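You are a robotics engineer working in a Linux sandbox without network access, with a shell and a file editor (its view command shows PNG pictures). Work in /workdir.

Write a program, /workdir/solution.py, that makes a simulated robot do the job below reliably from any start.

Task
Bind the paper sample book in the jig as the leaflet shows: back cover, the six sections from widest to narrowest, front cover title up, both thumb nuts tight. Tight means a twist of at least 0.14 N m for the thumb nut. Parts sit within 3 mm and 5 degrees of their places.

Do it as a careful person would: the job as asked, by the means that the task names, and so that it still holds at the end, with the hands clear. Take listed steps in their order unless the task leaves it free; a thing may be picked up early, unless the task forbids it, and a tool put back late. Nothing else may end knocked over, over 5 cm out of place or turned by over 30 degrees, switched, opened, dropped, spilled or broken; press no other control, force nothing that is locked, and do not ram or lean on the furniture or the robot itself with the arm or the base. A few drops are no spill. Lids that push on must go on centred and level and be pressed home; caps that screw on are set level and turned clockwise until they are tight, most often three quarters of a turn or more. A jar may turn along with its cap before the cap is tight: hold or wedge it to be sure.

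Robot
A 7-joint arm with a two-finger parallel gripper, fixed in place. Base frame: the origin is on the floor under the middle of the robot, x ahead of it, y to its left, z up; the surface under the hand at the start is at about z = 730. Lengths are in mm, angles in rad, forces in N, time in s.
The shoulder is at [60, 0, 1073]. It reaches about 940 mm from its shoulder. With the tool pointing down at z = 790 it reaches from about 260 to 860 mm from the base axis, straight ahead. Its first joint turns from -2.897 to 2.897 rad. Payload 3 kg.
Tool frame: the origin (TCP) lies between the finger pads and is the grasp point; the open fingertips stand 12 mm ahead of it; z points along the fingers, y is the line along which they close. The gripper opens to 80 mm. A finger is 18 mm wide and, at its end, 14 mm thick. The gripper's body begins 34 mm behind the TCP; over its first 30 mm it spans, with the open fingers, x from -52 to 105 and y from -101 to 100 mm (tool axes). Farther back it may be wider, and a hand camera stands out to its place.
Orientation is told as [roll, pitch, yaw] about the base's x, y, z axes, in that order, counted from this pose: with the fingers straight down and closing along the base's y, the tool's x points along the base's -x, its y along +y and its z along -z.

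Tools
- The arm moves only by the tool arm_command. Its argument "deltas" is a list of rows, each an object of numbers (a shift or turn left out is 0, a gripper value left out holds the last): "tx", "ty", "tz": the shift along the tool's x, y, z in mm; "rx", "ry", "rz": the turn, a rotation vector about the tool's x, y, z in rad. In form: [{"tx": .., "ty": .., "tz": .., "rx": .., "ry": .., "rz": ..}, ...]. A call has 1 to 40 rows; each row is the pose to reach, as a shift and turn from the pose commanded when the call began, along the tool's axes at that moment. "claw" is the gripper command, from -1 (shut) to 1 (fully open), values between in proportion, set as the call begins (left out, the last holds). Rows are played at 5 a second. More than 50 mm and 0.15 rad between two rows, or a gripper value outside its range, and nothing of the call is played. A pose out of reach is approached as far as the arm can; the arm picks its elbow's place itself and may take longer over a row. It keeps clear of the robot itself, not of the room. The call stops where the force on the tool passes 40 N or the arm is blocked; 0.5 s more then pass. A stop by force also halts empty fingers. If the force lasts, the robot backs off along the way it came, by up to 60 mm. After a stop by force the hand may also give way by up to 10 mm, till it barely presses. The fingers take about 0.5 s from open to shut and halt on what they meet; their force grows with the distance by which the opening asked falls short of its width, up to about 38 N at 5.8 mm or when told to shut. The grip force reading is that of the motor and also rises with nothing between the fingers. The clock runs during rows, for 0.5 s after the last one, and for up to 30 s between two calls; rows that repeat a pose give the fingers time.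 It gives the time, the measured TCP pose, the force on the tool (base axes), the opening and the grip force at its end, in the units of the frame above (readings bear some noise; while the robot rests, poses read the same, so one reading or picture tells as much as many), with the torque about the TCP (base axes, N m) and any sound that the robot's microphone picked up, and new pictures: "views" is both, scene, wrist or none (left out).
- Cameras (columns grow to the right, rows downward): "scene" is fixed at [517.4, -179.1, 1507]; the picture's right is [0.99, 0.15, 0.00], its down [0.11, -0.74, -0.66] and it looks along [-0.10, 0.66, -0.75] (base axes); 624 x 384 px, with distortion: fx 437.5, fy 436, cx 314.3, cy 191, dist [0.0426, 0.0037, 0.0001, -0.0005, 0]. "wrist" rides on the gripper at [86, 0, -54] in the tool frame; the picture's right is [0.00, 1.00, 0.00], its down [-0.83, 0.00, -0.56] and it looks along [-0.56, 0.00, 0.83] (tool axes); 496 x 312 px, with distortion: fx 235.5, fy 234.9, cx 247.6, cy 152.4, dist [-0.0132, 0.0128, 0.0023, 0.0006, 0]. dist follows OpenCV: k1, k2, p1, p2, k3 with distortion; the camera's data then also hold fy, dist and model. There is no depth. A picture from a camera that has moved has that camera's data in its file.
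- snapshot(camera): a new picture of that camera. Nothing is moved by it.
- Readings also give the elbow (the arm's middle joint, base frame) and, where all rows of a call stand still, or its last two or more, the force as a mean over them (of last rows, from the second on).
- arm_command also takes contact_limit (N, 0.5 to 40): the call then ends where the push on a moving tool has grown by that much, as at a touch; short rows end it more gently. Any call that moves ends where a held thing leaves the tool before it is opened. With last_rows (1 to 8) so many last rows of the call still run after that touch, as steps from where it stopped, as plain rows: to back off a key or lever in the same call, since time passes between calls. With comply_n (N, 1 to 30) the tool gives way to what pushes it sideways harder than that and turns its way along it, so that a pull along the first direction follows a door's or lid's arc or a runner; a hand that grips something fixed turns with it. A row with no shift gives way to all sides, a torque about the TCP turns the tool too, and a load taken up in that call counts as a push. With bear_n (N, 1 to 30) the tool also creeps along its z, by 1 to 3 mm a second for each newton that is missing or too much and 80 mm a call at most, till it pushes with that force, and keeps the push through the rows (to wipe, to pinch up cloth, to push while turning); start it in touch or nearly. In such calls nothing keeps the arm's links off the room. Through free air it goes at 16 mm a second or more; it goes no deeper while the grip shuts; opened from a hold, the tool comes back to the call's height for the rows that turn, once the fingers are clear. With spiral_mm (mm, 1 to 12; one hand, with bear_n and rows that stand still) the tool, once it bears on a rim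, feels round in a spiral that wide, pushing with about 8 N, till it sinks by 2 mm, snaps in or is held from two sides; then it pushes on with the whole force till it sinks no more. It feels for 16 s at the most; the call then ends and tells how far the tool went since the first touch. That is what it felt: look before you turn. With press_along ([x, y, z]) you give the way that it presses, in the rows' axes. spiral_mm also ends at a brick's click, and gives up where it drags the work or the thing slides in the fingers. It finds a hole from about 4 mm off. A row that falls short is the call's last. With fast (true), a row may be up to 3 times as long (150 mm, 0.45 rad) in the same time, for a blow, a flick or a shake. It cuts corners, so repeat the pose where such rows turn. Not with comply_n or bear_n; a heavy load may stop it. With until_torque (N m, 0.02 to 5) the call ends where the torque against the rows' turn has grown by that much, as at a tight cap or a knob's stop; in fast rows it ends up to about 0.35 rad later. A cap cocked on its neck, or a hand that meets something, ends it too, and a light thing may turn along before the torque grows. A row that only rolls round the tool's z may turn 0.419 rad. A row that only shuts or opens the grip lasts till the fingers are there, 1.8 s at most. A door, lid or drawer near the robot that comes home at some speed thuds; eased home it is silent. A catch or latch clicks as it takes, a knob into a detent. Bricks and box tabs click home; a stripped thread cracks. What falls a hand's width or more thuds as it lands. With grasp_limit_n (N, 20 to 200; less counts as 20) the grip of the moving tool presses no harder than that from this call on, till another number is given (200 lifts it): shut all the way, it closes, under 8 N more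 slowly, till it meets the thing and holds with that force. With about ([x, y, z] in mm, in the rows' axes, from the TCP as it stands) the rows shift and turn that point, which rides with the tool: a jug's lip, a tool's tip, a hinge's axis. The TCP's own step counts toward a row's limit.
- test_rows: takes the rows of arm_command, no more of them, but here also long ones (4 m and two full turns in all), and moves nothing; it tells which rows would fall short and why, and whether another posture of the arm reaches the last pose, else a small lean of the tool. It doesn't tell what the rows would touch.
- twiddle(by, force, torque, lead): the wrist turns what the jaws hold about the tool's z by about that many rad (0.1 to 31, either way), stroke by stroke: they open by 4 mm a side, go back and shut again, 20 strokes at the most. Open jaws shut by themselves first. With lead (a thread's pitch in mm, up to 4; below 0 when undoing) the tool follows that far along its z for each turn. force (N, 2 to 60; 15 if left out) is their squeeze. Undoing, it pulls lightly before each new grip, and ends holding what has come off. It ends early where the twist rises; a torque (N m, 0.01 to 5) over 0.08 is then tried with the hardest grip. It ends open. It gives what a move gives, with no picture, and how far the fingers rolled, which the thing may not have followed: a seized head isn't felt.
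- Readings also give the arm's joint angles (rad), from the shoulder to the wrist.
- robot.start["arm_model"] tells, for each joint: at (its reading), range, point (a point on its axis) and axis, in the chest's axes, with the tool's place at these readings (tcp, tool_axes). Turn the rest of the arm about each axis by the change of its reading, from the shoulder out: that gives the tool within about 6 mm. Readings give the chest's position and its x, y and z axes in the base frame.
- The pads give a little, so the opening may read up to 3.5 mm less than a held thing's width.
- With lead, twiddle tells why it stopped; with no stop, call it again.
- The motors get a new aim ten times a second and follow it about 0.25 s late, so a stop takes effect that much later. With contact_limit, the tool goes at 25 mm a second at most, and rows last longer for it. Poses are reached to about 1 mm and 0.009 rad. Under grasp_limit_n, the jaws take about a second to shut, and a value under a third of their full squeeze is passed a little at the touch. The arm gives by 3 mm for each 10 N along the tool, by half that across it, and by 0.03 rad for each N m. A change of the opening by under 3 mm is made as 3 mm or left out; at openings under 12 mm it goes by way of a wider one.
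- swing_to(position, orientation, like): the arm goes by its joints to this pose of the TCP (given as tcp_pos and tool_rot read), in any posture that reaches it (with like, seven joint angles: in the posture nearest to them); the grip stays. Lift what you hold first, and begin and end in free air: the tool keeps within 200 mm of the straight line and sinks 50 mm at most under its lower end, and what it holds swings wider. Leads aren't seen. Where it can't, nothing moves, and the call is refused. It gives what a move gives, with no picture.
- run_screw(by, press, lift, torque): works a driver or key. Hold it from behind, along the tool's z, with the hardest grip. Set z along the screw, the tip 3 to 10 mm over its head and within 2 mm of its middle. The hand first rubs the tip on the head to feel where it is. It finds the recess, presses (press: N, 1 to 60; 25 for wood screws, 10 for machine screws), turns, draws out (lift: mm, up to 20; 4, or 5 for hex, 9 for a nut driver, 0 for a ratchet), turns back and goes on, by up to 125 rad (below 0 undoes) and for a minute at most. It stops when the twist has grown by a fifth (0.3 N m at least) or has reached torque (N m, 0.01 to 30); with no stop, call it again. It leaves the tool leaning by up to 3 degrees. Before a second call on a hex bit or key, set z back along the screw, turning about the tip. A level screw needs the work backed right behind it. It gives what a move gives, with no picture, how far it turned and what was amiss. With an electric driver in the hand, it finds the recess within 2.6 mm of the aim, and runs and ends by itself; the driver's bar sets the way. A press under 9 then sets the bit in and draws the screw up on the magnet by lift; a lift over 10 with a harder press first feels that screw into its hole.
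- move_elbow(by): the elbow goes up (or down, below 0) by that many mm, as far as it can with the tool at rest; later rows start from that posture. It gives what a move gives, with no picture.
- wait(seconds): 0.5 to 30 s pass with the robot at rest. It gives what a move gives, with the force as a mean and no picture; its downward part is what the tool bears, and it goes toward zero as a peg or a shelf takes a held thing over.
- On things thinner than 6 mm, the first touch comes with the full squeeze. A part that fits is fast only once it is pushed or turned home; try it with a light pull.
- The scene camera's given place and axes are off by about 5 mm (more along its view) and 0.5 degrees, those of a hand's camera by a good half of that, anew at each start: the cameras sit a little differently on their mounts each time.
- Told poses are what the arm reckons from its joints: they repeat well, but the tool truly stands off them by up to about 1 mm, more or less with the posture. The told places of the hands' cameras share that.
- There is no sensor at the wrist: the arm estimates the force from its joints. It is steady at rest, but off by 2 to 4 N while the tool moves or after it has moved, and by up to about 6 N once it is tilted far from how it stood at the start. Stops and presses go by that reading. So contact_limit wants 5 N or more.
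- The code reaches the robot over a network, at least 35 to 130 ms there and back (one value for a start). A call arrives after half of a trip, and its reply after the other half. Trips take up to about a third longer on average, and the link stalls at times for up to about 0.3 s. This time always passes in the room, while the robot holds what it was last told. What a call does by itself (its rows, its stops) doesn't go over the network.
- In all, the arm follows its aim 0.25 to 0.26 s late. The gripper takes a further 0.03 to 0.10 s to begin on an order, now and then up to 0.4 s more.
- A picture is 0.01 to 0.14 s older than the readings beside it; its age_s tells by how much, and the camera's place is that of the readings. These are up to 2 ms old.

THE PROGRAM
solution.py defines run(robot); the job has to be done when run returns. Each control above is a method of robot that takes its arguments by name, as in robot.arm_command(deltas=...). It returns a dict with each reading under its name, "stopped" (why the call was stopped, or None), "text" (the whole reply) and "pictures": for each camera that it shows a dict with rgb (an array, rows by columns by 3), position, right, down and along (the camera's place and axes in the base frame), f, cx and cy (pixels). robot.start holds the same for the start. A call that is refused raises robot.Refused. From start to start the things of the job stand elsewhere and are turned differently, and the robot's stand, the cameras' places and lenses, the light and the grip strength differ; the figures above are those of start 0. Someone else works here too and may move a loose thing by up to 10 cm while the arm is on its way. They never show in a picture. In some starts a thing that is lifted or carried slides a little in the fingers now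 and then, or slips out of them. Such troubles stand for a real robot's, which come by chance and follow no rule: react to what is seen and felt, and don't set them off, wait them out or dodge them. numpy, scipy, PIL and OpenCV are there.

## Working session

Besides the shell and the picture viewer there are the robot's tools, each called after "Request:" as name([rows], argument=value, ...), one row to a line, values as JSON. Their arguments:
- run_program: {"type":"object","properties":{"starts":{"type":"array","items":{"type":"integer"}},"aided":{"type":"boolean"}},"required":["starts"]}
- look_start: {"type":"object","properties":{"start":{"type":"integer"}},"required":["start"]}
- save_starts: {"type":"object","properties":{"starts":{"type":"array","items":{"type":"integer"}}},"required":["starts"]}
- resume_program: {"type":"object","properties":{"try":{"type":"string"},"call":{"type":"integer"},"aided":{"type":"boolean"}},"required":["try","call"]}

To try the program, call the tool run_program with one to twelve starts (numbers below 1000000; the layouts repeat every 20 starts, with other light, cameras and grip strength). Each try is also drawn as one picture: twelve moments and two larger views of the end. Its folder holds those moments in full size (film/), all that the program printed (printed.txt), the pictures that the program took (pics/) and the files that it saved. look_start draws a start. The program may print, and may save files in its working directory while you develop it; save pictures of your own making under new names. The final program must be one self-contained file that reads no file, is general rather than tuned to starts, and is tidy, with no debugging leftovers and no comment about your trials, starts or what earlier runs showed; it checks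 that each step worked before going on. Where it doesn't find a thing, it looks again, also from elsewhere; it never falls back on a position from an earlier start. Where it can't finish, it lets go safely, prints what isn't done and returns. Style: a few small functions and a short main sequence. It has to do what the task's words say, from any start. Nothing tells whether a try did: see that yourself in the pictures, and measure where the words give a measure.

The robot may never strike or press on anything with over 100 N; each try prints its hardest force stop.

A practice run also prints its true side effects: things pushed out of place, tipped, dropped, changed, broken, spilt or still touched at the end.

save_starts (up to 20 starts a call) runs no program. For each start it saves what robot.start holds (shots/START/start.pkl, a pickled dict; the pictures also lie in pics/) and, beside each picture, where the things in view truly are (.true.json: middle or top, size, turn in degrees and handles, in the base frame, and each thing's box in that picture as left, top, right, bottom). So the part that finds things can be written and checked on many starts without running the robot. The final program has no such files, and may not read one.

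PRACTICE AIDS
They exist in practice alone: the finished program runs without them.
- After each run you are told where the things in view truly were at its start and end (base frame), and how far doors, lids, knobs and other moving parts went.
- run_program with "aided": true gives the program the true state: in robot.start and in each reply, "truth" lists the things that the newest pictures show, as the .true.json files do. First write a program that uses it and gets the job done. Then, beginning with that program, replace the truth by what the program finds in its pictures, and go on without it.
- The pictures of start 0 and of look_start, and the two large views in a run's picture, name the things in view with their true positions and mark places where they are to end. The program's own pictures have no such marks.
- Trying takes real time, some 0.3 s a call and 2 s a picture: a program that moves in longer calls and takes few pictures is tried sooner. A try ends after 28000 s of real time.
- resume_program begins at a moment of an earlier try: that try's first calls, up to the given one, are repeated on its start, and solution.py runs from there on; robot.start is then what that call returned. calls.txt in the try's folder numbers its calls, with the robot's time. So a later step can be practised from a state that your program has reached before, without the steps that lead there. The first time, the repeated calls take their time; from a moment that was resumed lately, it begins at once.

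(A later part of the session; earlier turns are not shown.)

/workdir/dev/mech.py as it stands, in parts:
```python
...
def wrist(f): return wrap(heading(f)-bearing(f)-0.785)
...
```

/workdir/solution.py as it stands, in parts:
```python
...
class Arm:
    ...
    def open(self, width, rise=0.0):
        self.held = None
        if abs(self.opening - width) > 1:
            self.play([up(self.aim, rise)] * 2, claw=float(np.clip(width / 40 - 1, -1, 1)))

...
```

```bash
cd /workdir && sed -n 860,1280p solution.py
```

```text
                    self.note(other, there)

    def make_room(self, part, where):
        """Draws layers along their rails until the hand can take a part. Returns whether anything was moved."""
        rails = self.slots[part]

        def along_rails(places):
            return {layer: extent(layer, there, rails) for layer, there in places
                    if on_rails(there) and abs((inv(rails) @ there)[0, 3]) < 100}

        def effort(plan):
            middles = np.array([row[layer].mean() + push for layer, push in plan.items()])
            overhang = abs(middles - middles.clip(np.min(ends) + 18, np.max(ends) - 18))
            return sum(40 + abs(push) for push in plan.values()) + 30 * overhang.sum()

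        row = along_rails((layer, self.last_seen[layer.name]) for layer in self.loose if layer in self.slots)
        ends = list(along_rails(self.slots.items()).values())
        hand = grasp_pose(part, where)
        plans = [shunts(part, shift, row) for shift in range(-150, 151, 3) if part in row
                 and all(self.allows(pose(*rails[:3, 1] * k) @ hand) for k in (shift, shift - 4 * np.sign(shift)))]
        plan = min(plans, key=effort, default={})
        for layer, push in plan.items():
            self.draw(layer, where if layer is part else self.find(layer)[1], rails[:3, 1] * push)
        return bool(plan)

    def draw(self, part, where, shift):
        """Slides a part under the fingertips. The hand leans towards the robot if it can, which reaches farther."""
        top = where @ pose(z=part.height)
        across = wrap(2 * (heading(where) - polar(where)[1] - np.pi / 2)) / 2
        turns = (np.clip(across, -0.9, 0.15), *np.arange(-0.4, -6, -0.4))
        hands = [facing(*polar(top), top[2, 3]) @ pose(yaw=np.pi + turn) @ pitch(lean) @ pose(-15 * lean, 0, FINGERTIP)
                 for turn in turns for lean in (0.6, 0.3, 0)]
        hand = next((h for h in hands if all(self.fits(pose(*shift * k) @ h, 0, part) for k in (0, 1))), None)
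        if hand is None:
            raise Setback(f"there is no room to reach the {part.name}")
        self.arm.travel(up(hand, 55))
        self.arm.open(40 if any(hand is h for h in hands[:3]) and tilt(where) < 0.03 and part in LAYERS else 0)
        if misfit(confirm(part, where, [self.arm.look()], LYING), where) > 6:
            raise Setback(f"the {part.name} has moved")
        self.arm.settle(up(hand, 25), step=15)
        if self.arm.lower(19, 4) > 3 or not 1.5 < self.arm.lower(12) < 11:
            raise Setback(f"the fingertips missed the {part.name}")
        down = -self.arm.aim[2, :3] * Arm.TO_TOOL[:3]
        self.arm.move(pose(*shift) @ self.arm.aim, 6, bear_n=7, press_along=down.tolist())
        self.arm.move(up(self.arm.aim, 20), 10)
        self.last_seen[part.name] = pose(*shift) @ where
        self.blocked.clear()

    def way_out(self, part, where, target):
        """A slide for a part that the fingers can't get round: down its slope, or else to where there is room.

        The table may end just beyond the things that stand on it, so slides that stay among them come first.
        """
        if tilt(where) > 0.06:
            return np.r_[where[:2, 2] / tilt(where), 0] * 45
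        walls = np.vstack([*self.standing.values()])
        among = cv2.convexHull(walls[:, :2].astype(np.float32))
        walls = walls[(walls[:, 2] > where[2, 3] + 2) & ~covers(part, where, walls)]
        shifts = [pose(yaw=yaw)[:3, 0] * distance for distance in (30, 55, 80, 120) for yaw in ways_round(12)]
        shifts.sort(key=lambda shift: norm(shift) + self.chance.uniform(0, 20)
                    - 4 * min(0, cv2.pointPolygonTest(among, tuple(where[:2, 3] + shift[:2]), True)))
        for shift in shifts:
            clear = not any(covers(part, pose(*shift * k) @ where, walls).any() for k in (0.25, 0.5, 0.75, 1))
            if clear and self.choose_grasp(part, pose(*shift) @ where, target):
                return shift
        raise Setback(f"there is no room round the {part.name}")

    def lay_flat(self, part, where):
        """Pinches a steeply leaning layer by its faces, stands it aslant at the rest and lets it sink flat."""
        arm, side, lean = self.arm, np.sign(where[2, 1]), np.arccos(abs(where[2, 1]))
        ridge = pose(*carry(where, np.array([0, side * part.width, part.height]) / 2),
                     np.arctan2(side * where[1, 0], side * where[0, 0]))
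        ways = [(ridge @ roll(-angle) @ pose(y=-6 * np.tan(min(lean - angle, 1)), yaw=turn), turn)
                for angle in np.minimum((0.45, 0.2, 0), lean) for turn in (0, np.pi)]
        hand, turn = next((way for way in ways if self.fits(way[0], 40, part)), (None, None))
        if hand is None:
            raise Setback(f"there is no room to reach the {part.name}")
        arm.travel(up(hand, 55))
        arm.open(40)
        arm.settle(hand @ pose(z=22), 1.5, 20)
        arm.lower(22, 2, hand[:3, 2])
        arm.shut(25)
        arm.move(up(arm.aim, 75), 15)
        aslant = pose(y=-part.width / 2) @ roll(-0.35) @ pose(z=part.width, yaw=turn)
        hand = self.handiest([self.rest @ pose(yaw=yaw) @ aslant for yaw in (0, np.pi)])
        arm.travel(up(hand, 75))
        arm.settle(up(hand, 15))
        arm.lower(30, 2)
        arm.open(20)
        arm.move(arm.aim @ pose(z=30), 10)
        self.last_seen[part.name] = self.rest

    def handiest(self, hands):
        return min(hands, key=lambda hand: abs(twist(hand)) + 9 * (not self.allows(hand)))

    def grasps(self, part, where, target):
        """Ways to hold a part, as arguments of grasp_pose, the best first."""
        turns = ways_round({NUT: 8, NUT_OVER: 8, NUT_ON_SIDE: 4}.get(part, 2))
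        turns = sorted(turns, key=lambda turn: max(abs(twist(grasp_pose(part, f, 0, turn))) for f in (where, target)))
        alongs = (0, 25, -25, 50, -50) if part in LAYERS else (0, 5, -5)
        ways = [(along, turn, lean) for along in alongs for lean in (0, 0.15, -0.15, 0.3, -0.3, 0.55) for turn in turns]
        if part in (NUT_TILTED, NUT_ON_SIDE):
            ways.sort(key=lambda way: -min(righting(part, inv(grasp_pose(part, pose(), *way)))[0], 0.83))
        if part is NUT_OVER and near(where, [self.rest], 40):
            ways = [(0, heading(self.rest) - heading(where) + yaw, LEANS[0]) for yaw in (np.pi / 2, -np.pi / 2)] + ways
        return ways

    def choose_grasp(self, part, where, target):
        """The best way to hold a part for which there is room, or None."""
        for grasp in self.grasps(part, where, target):
            hand = grasp_pose(part, where, *grasp)
            fresh = all(abs(hand[:3, 1] @ other[:3, 1]) < 0.9 or norm(hand[:3, 3] - other[:3, 3]) > part.length / 5
                        for other in self.blocked)
            if fresh and self.fits(hand, part.width + 12, part):
                return grasp
        return None

    def pick(self, part, where, grasp):
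        arm = self.arm
        self.blocked.append(grasp_pose(part, where, *grasp))
        arm.travel(up(self.blocked[-1], 60))
        arm.open(part.width + 12)
        where = confirm(part, where, [arm.look()], LYING if part in LAYERS else [2.5, 2.5, 0.2, 0.001, 0.001, 0.001])
        hand = grasp_pose(part, where, *grasp)
        arm.settle(hand @ pose(z=16), 0.8, 20)
        if arm.lower(16, 2, hand[:3, 2]) > (1.2 + 0.6 * part.height if part in LAYERS else 2.5):
            raise Setback(f"the fingers can't get down beside the {part.name}")
        arm.close_on(part, where)
        self.blocked.clear()

    def set_down(self):
        """Sets the held part down at the rest; a nut that has fallen over is turned towards upright."""
        arm = self.arm
        hands = [self.rest @ pose(yaw=yaw) @ inv(arm.grip) for yaw in (0, np.pi)]
        if arm.held in NUTS[1:]:
            lean = pitch(righting(arm.held, arm.grip)[1])
            hands = [self.rest @ pose(z=7, yaw=yaw) @ lean @ pose(z=9) for yaw in (np.pi / 2, -np.pi / 2)]
        arm.travel(up(self.handiest(hands), 20))
        arm.lower(34, 2)
        arm.open(arm.opening + 10, 1.5)

    def take(self, part, target, hidden=()):
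        """Picks a part up so that the hand can set it on the target. One that lies awkwardly is first laid better."""
        if part is NUT:
            self.rest = min(self.slots.values(), key=lambda slot: abs(polar(slot)[0] - EASY_REACH))
        for _ in range(TRIES):
            shape, where, views = self.find(part, hidden)
            if shape in (NUT, NUT_OVER):
                where = where @ pose(yaw=polar(where)[1] - np.pi / 2 - heading(where))
            if part in LAYERS:
                self.note_neighbours(part, where, views)
            grasp = self.choose_grasp(shape, where, target)
            plain = grasp is not None and shape is part and grasp[0] == grasp[2] == 0
            if part in LAYERS and on_rails(where) and not plain and self.make_room(part, where):
                continue
            if part in LAYERS and abs(where[2, 1]) > (0.62 if grasp else 0.4) and self.rest is not None:
                self.lay_flat(part, where)
                continue
            if grasp is None or not plain and self.rest is None:
                self.draw(shape, where, self.way_out(shape, where, target))
                continue
            if self.rest is None or plain and part in LAYERS and on_rails(where):
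                self.rest = levelled(where, where[2, 3])
            self.pick(shape, where, grasp)
            if plain and (part is NUT or abs(twist(target @ inv(self.arm.grip))) < 2.6):
                return
            self.set_down()
        raise Setback(f"the {part.name} can't be taken")


class Book:
    """The jig and what has been put into it."""

    def __init__(self, arm, bench):
        self.arm, self.bench = arm, bench
        self.jig = None
        self.seat = pose()  # the back cover's play in the jig
        self.layers, self.nuts = [], []

    def calibrate(self):
        """Finds the jig, and the wrist camera's true seat from views of it all round."""
        self.bench.overview([0], -0.25)
        _, jig, views = self.bench.find(JIG)
        views += self.bench.look_around(jig, (TRAVEL_Z, JIG_FLOOR + 40))
        for _ in range(2):
            jig, support = fit(JIG, levelled(jig, JIG_FLOOR), views, [3, 3, 0.2, 0.002, 0.002, 0.03], CAMERA_SEAT)
        if support[0] < 0.75:
            raise Setback("the views of the jig don't agree")
        view = views[0]
        self.arm.mount = inv(view.told) @ view.frame
        grey = np.median(sample(view.rgb, view.project(carry(jig, patch(30, 25)))), (0, 1))
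        self.arm.tint *= grey / grey.mean()
        self.bench.middle = levelled(jig, TABLE)
        self.bench.overview([0], -0.25)
        self.bench.overview([0.3, -0.3], 0.1)
        self.jig = min((levelled(jig, JIG_FLOOR) @ pose(yaw=yaw) for yaw in (0, np.pi)),
                       key=lambda jig: abs(wrap(twist(grasp_pose(BACK, jig)) - 0.4)))

    def prepare(self):
        for _ in range(3):
            self.attempt(self.calibrate)
            if self.jig is not None:
                return
        raise Unfinished("the jig can't be measured")

    def stack(self, layers):
        return [carry(self.jig @ place_of(layer) @ np.diag([1.02, 1.04, 1, 1]), layer.body) for layer in layers]

    def fetch(self, part, target, hidden=()):
        """Has the bench take a part, keeping clear of the jig and the book."""
        points = [JIG.top, *JIG.features[0].solids] + [carry(place_of(layer), layer.top) for layer in self.layers]
        points += BACK.features[1].solids if self.layers else []
        self.bench.standing[JIG] = carry(self.jig, np.vstack(points))
        self.bench.take(part, target, hidden)

    def search(self, layers):
        """The pose of a jig that has been moved. Once it holds layers, the top one shows that best."""
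        views = self.bench.look_at(self.jig)
        for layer in layers[::-1][:2]:
            _, where = recognise(views, layer, self.jig, 130, [JIG_FLOOR + place_of(layer)[2, 3]])
            if where is not None:
                return where @ inv(place_of(layer))
        self.bench.last_seen[JIG.name] = self.jig
        return self.bench.find(JIG)[1]

    def look(self, layers):
        """Measures the jig from above, following it if it has been moved. Returns the views."""
        for _ in range(4):
            try:
                views = self.arm.look_twice(self.jig @ pose(-10, 5, 105, np.pi), 70)
                around = [view.without(self.stack(layers)) for view in views]
                self.jig = levelled(confirm(JIG, self.jig, around, STANDING), JIG_FLOOR)
                return views
            except Setback:
                found = levelled(self.search(layers), JIG_FLOOR)
                self.jig = found @ pose(yaw=np.pi * np.round(wrap(heading(self.jig) - heading(found)) / np.pi))
        raise Unfinished("the jig can't be measured")

    def holds(self, part):
        """Whether the layer lies in its place."""
        views = self.look(self.layers + [part])
        place = self.jig @ place_of(part)
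        where, support = fit(part, place, views, SEATED)
        error = step_to(place, where)
        raised = abs(carry(nudge(error), part.body) - part.body)[:, 2].max()
        doubtful = support[0] < 0.55 or support.mean() < 0.56 or support.min() < 0.35
        if doubtful or norm(error[:2]) > 3 or raised > 2.4 or not has_colours(views[0], part, where):
            return False
        if part is BACK:
            self.seat = inv(self.jig) @ levelled(fit(part, place, views, STANDING)[0], JIG_FLOOR)
        return True

    def align(self, landmark, where, offset):
        """Brings the held part to an offset from a landmark, measuring both in the same pictures."""
        arm, part = self.arm, self.arm.held
        for _ in range(5):
            view = arm.look()
            held = confirm(part, arm.load, [view], NUT_IN_HAND if part is NUT else IN_HAND)
            arm.grip = inv(arm.hand) @ held
            blocked = self.stack(self.layers if landmark is JIG else [])
            blocked += [carry(held, solid) for feature in part.features for solid in feature.solids]
            where = levelled(confirm(landmark, where, [view.without(blocked)], STANDING), where[2, 3])
            if misfit(held, where @ offset) < 0.55 and abs(step_to(held, where @ offset)[2]) < 1.8:
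                break
            arm.settle(where @ offset @ inv(arm.grip), 0.45, 10)
        return where

    def lay(self, part):
        """Threads a layer on the posts, or sets the back cover between the stops."""
        arm = self.arm
        place = self.seat @ place_of(part)
        self.fetch(part, self.jig @ place)
        entry = levelled(place, JIG.height if part is BACK else POST_TIP)
        arm.travel(self.jig @ up(entry, 15) @ inv(arm.grip))
        for _ in range(3):
            self.jig = self.align(JIG, self.jig, up(entry, 3))
            if self.sink(JIG_FLOOR + max(place[2, 3], 1.0)):  # the fingertips stay off the bare jig
                arm.open(part.width + 8, 1.5)
                return
            arm.move(up(arm.aim, JIG_FLOOR + entry[2, 3] + 8 - arm.load[2, 3]), 5)
        raise Setback(f"the {part.name} won't go in")

    def sink(self, level):
        """Lowers the held layer until it, or a fingertip, is just over the level. Returns whether it got there."""
        arm = self.arm

        def gap():
            return min(arm.hand[2, 3] - FINGERTIP, arm.load[2, 3]) - level

        caught = arm.lower(min(16, gap() + 0.6)) > 1.8  # past the posts' tips and the shoulders under their threads
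        for feel in (True, True, False):
            if not self.kept_grip():
                return False
            if not (feel and caught and gap() > 1.2):
                break
            arm.feel_in()
        if gap() > 5:
            arm.lower(gap() - 3, 3)
        if 1.2 < gap() < 6:
            arm.lower(gap() + 0.6, 0.6)
        return gap() < 1.3

    def kept_grip(self):
        """Whether the held part is still where it was in the fingers, not pushed up or tipped by a post."""
        arm = self.arm
        change = step_to(arm.load, fit(arm.held, arm.load, [arm.look()], IN_HAND)[0])
        arm.grip = arm.grip @ nudge(change)
        return change[2] + POST_X * abs(change[4]) < 3

    def add(self, part):
        for _ in range(TRIES):
            self.attempt(self.lay, part)
            if self.holds(part):
                self.layers.append(part)
                self.bench.loose.remove(part)
                return
        raise Unfinished(f"the {part.name} isn't in its place")

    def post(self, x):
        return self.jig @ self.seat @ pose(x, POST_Y)

    def start_nut(self, x):
        """Sets a nut over the tip of a post and screws it down. Returns whether it came tight."""
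        arm, post = self.arm, self.post(x)
        self.bench.fastened = [up(self.post(other), BOOK_HEIGHT) for other in self.nuts]
        hidden = [carry(nut, lathe(0, 0, (12, 0), (12, 19))) for nut in self.bench.fastened]
        self.fetch(NUT, post, hidden + self.stack(self.layers))
        arm.grip = arm.grip @ pose(yaw=-heading(arm.grip))  # a round nut can take the hand's axes
        post = wound_back(post, JIG_FLOOR)
        arm.travel(up(post, POST_TIP + 15) @ inv(arm.grip))
        for _ in range(3):
            post = self.align(posts(BOOK_HEIGHT, [(0, 0)]), post, pose(z=POST_TIP + 3))
            arm.lower(9.5, 0.5)
            sunk = JIG_FLOOR + POST_TIP - arm.load[2, 3]
            if 2 < sunk < 5.2:
                return self.tighten(post, POST_TIP - sunk - BOOK_HEIGHT + 1)
            if sunk <= 2:  # it stands on the tip, which tells how it sits in the fingers
                arm.grip = up(arm.grip, sunk - 0.4)
            arm.move(up(arm.aim, JIG_FLOOR + POST_TIP + 10 - arm.load[2, 3]), 5)
        raise Setback("the nut won't go on its post")

    def tighten(self, post, height):
        """Screws a nut down from a height over the book. Returns whether the torque was reached."""
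        arm = self.arm
        arm.held = None
        seated = grasp_pose(NUT, up(post, BOOK_HEIGHT + 0.5))
        for _ in range(int(height / 2) + 2):
            stopped = arm.read(arm.robot.twiddle(by=12, force=30, torque=TORQUE, lead=1), 1)
            arm.settle(wound_back(post, max(arm.hand[2, 3], seated[2, 3])), 0.7)
            if stopped:
                break
        arm.nip_up(seated)
        return "rose to the torque" in (stopped or "")

    def retighten(self, nut):
        """Goes on with a nut that is on its post."""
        arm = self.arm
        arm.travel(wound_back(nut, grasp_pose(NUT, nut)[2, 3] + 14), 1)
        arm.open(NUT.width + 10)
        if arm.lower(14, 2) > 3:
            raise Setback("the fingers can't get down beside the nut")
        return self.tighten(levelled(nut, JIG_FLOOR), max(0, nut[2, 3] - JIG_FLOOR - BOOK_HEIGHT))

    def nut_on(self, x):
        """The pose of the nut on a post, or None."""
        views = self.look(self.layers)
        nut, support = fit(NUT, up(self.post(x), BOOK_HEIGHT + 2), views, [0.8, 0.8, 3, 0.001, 0.001, 0.001])
        return nut if support.min() > 0.5 else None

    def fasten(self, x):
        nut = None
        for _ in range(TRIES):
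            tight = self.attempt(self.start_nut, x) if nut is None else self.attempt(self.retighten, nut)
            nut = self.nut_on(x)
            if tight and nut is not None and nut[2, 3] < JIG_FLOOR + BOOK_HEIGHT + 2:
                self.nuts.append(x)
                self.bench.last_seen.pop(NUT.name)
                return
        raise Unfinished("a thumb nut isn't tight")

    def attempt(self, step, *arguments):
        """Runs a step. After a setback, the hand puts back what it holds and lets go."""
        try:
            return step(*arguments)
        except Setback as setback:
            print(f"Setback: {setback}")
            self.let_go()
            return None

    def let_go(self):
        arm = self.arm
        with suppress(Setback):
            if arm.held:
                return self.bench.set_down()
        with suppress(Setback):
            if arm.held:
                arm.lower(arm.load[2, 3] - TABLE, 3)
            arm.open(min(80, max(arm.opening + 8, 20)))

    def left_to_do(self):
        return [part.name for part in LAYERS[len(self.layers):]] + ["thumb nut"] * (2 - len(self.nuts))


def run(robot):
    arm = Arm(robot)
    book = Book(arm, Bench(arm))
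    try:
        book.prepare()
        for part in LAYERS:
            book.add(part)
        for x in (-POST_X, POST_X):
            book.fasten(x)
        print("The book is bound.")
    except (Unfinished, Setback, robot.Refused) as reason:
        print(f"Stopped: {reason}. Not done: {', '.join(book.left_to_do())}.")
        book.let_go()
    with suppress(Setback):
        arm.move(up(arm.aim, max(0, TABLE + 200 - arm.aim[2, 3])))
```

View /workdir/runs/028_start513/film.png

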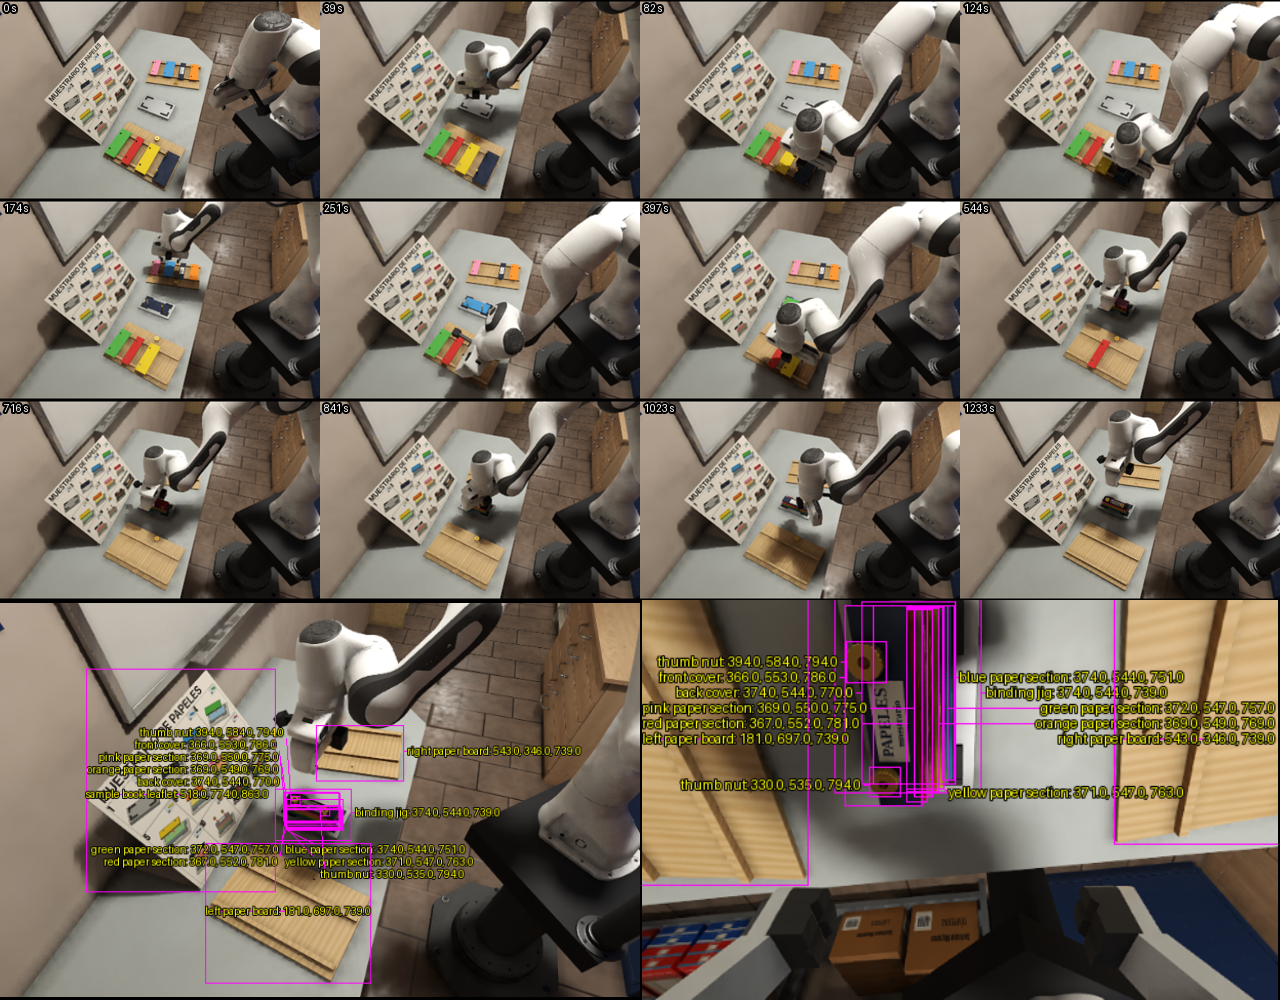

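```bash
cd /workdir && for s in 502 507 513 515 517 518 519 510 508 509 516 511; do echo "== $s: runs: $(ls -d runs/*_start$s | tr '\n' ' ') same program: $(cmp -s runs/028_start$s/solution.py solution.py && echo yes || echo no)"; cat runs/028_start$s/printed.txt | cut -c1-200; done; ls runs/028_start502/film; ls runs/028_start502/pics | tail -4
python3 - <<'E'
from PIL import Image, ImageDraw
import glob
starts=[502,507,513,515,517,518,519,510,508,509,516,511]
W,H=496,312
m=Image.new('RGB',(W*3,H*4))
for i,s in enumerate(starts):
    f=sorted(glob.glob(f'/workdir/runs/028_start{s}/pics/*wrist.png'))[-1]
    im=Image.open(f).convert('RGB').resize((W,H))
    ImageDraw.Draw(im).text((4,4),str(s),fill=(255,255,0))
    m.paste(im,((i%3)*W,(i//3)*H))
m.save('/tmp/end028_wrist.png')
E
```

```text
== 502: runs: runs/028_start502  same program: yes
Setback: the views of the jig don't agree
Setback: the fingers missed the thumb nut
The book is bound.
== 507: runs: runs/028_start507  same program: yes
The book is bound.
== 513: runs: runs/028_start513  same program: yes
Setback: the back cover slipped out of the fingers
Setback: the red section slipped out of the fingers
The book is bound.
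== 515: runs: runs/028_start515  same program: yes
The book is bound.
== 517: runs: runs/028_start517  same program: yes
Setback: the thumb nut slipped out of the fingers
The book is bound.
== 518: runs: runs/028_start518  same program: yes
Setback: the fingers missed the thumb nut
The book is bound.
== 519: runs: runs/028_start519  same program: yes
Setback: the fingers missed the front cover
Setback: the thumb nut can't be seen where it should be
The book is bound.
== 510: runs: runs/028_start510  same program: yes
The book is bound.
== 508: runs: runs/028_start508  same program: yes
Setback: the views of the jig don't agree
Setback: the red section slipped out of the fingers
Setback: the fingers missed the front cover
The book is bound.
== 509: runs: runs/028_start509  same program: yes
Setback: the green section slipped out of the fingers
Setback: the orange section slipped out of the fingers
The book is bound.
== 516: runs: runs/028_start516  same program: yes
The book is bound.
== 511: runs: runs/028_start511  same program: yes
The book is bound.
00_0s.png
01_35s.png
02_73s.png
03_114s.png
04_165s.png
05_233s.png
06_332s.png
07_463s.png
08_649s.png
09_766s.png
10_899s.png
11_1085s.png
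660_wrist.json
660_wrist.png
663_wrist.json
663_wrist.png
```

View /tmp/end028_wrist.png

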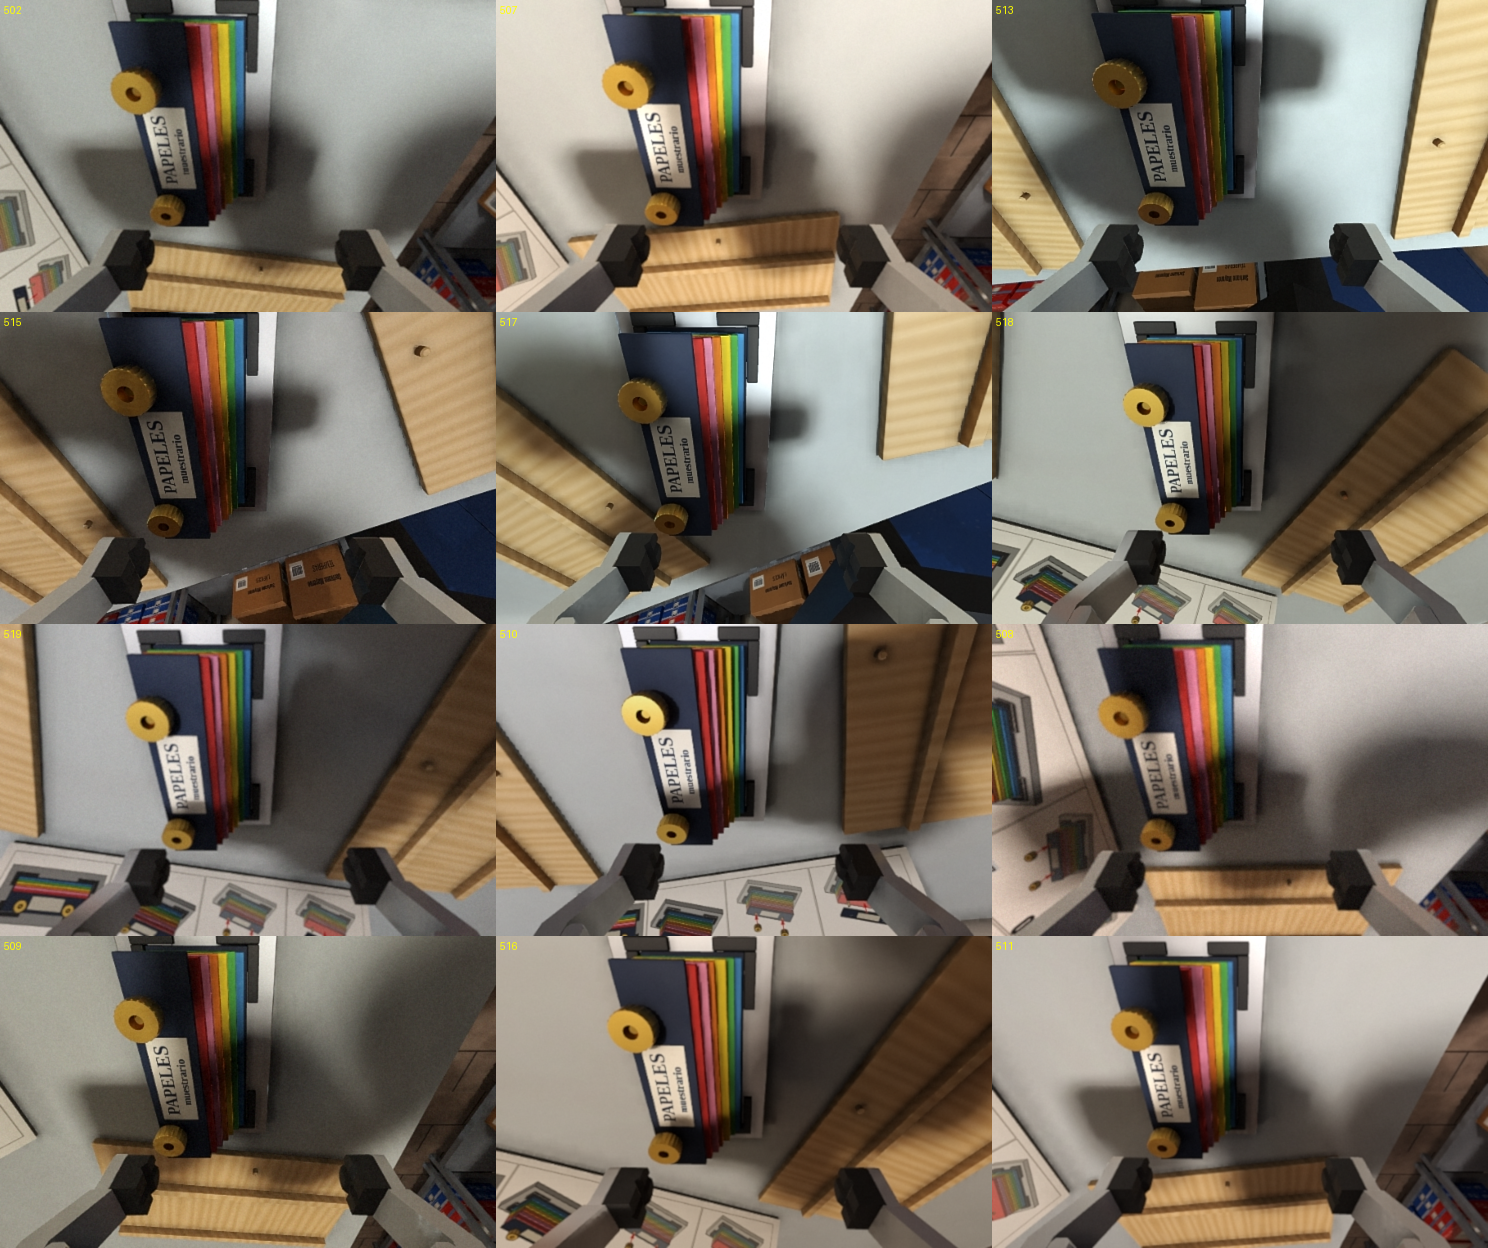

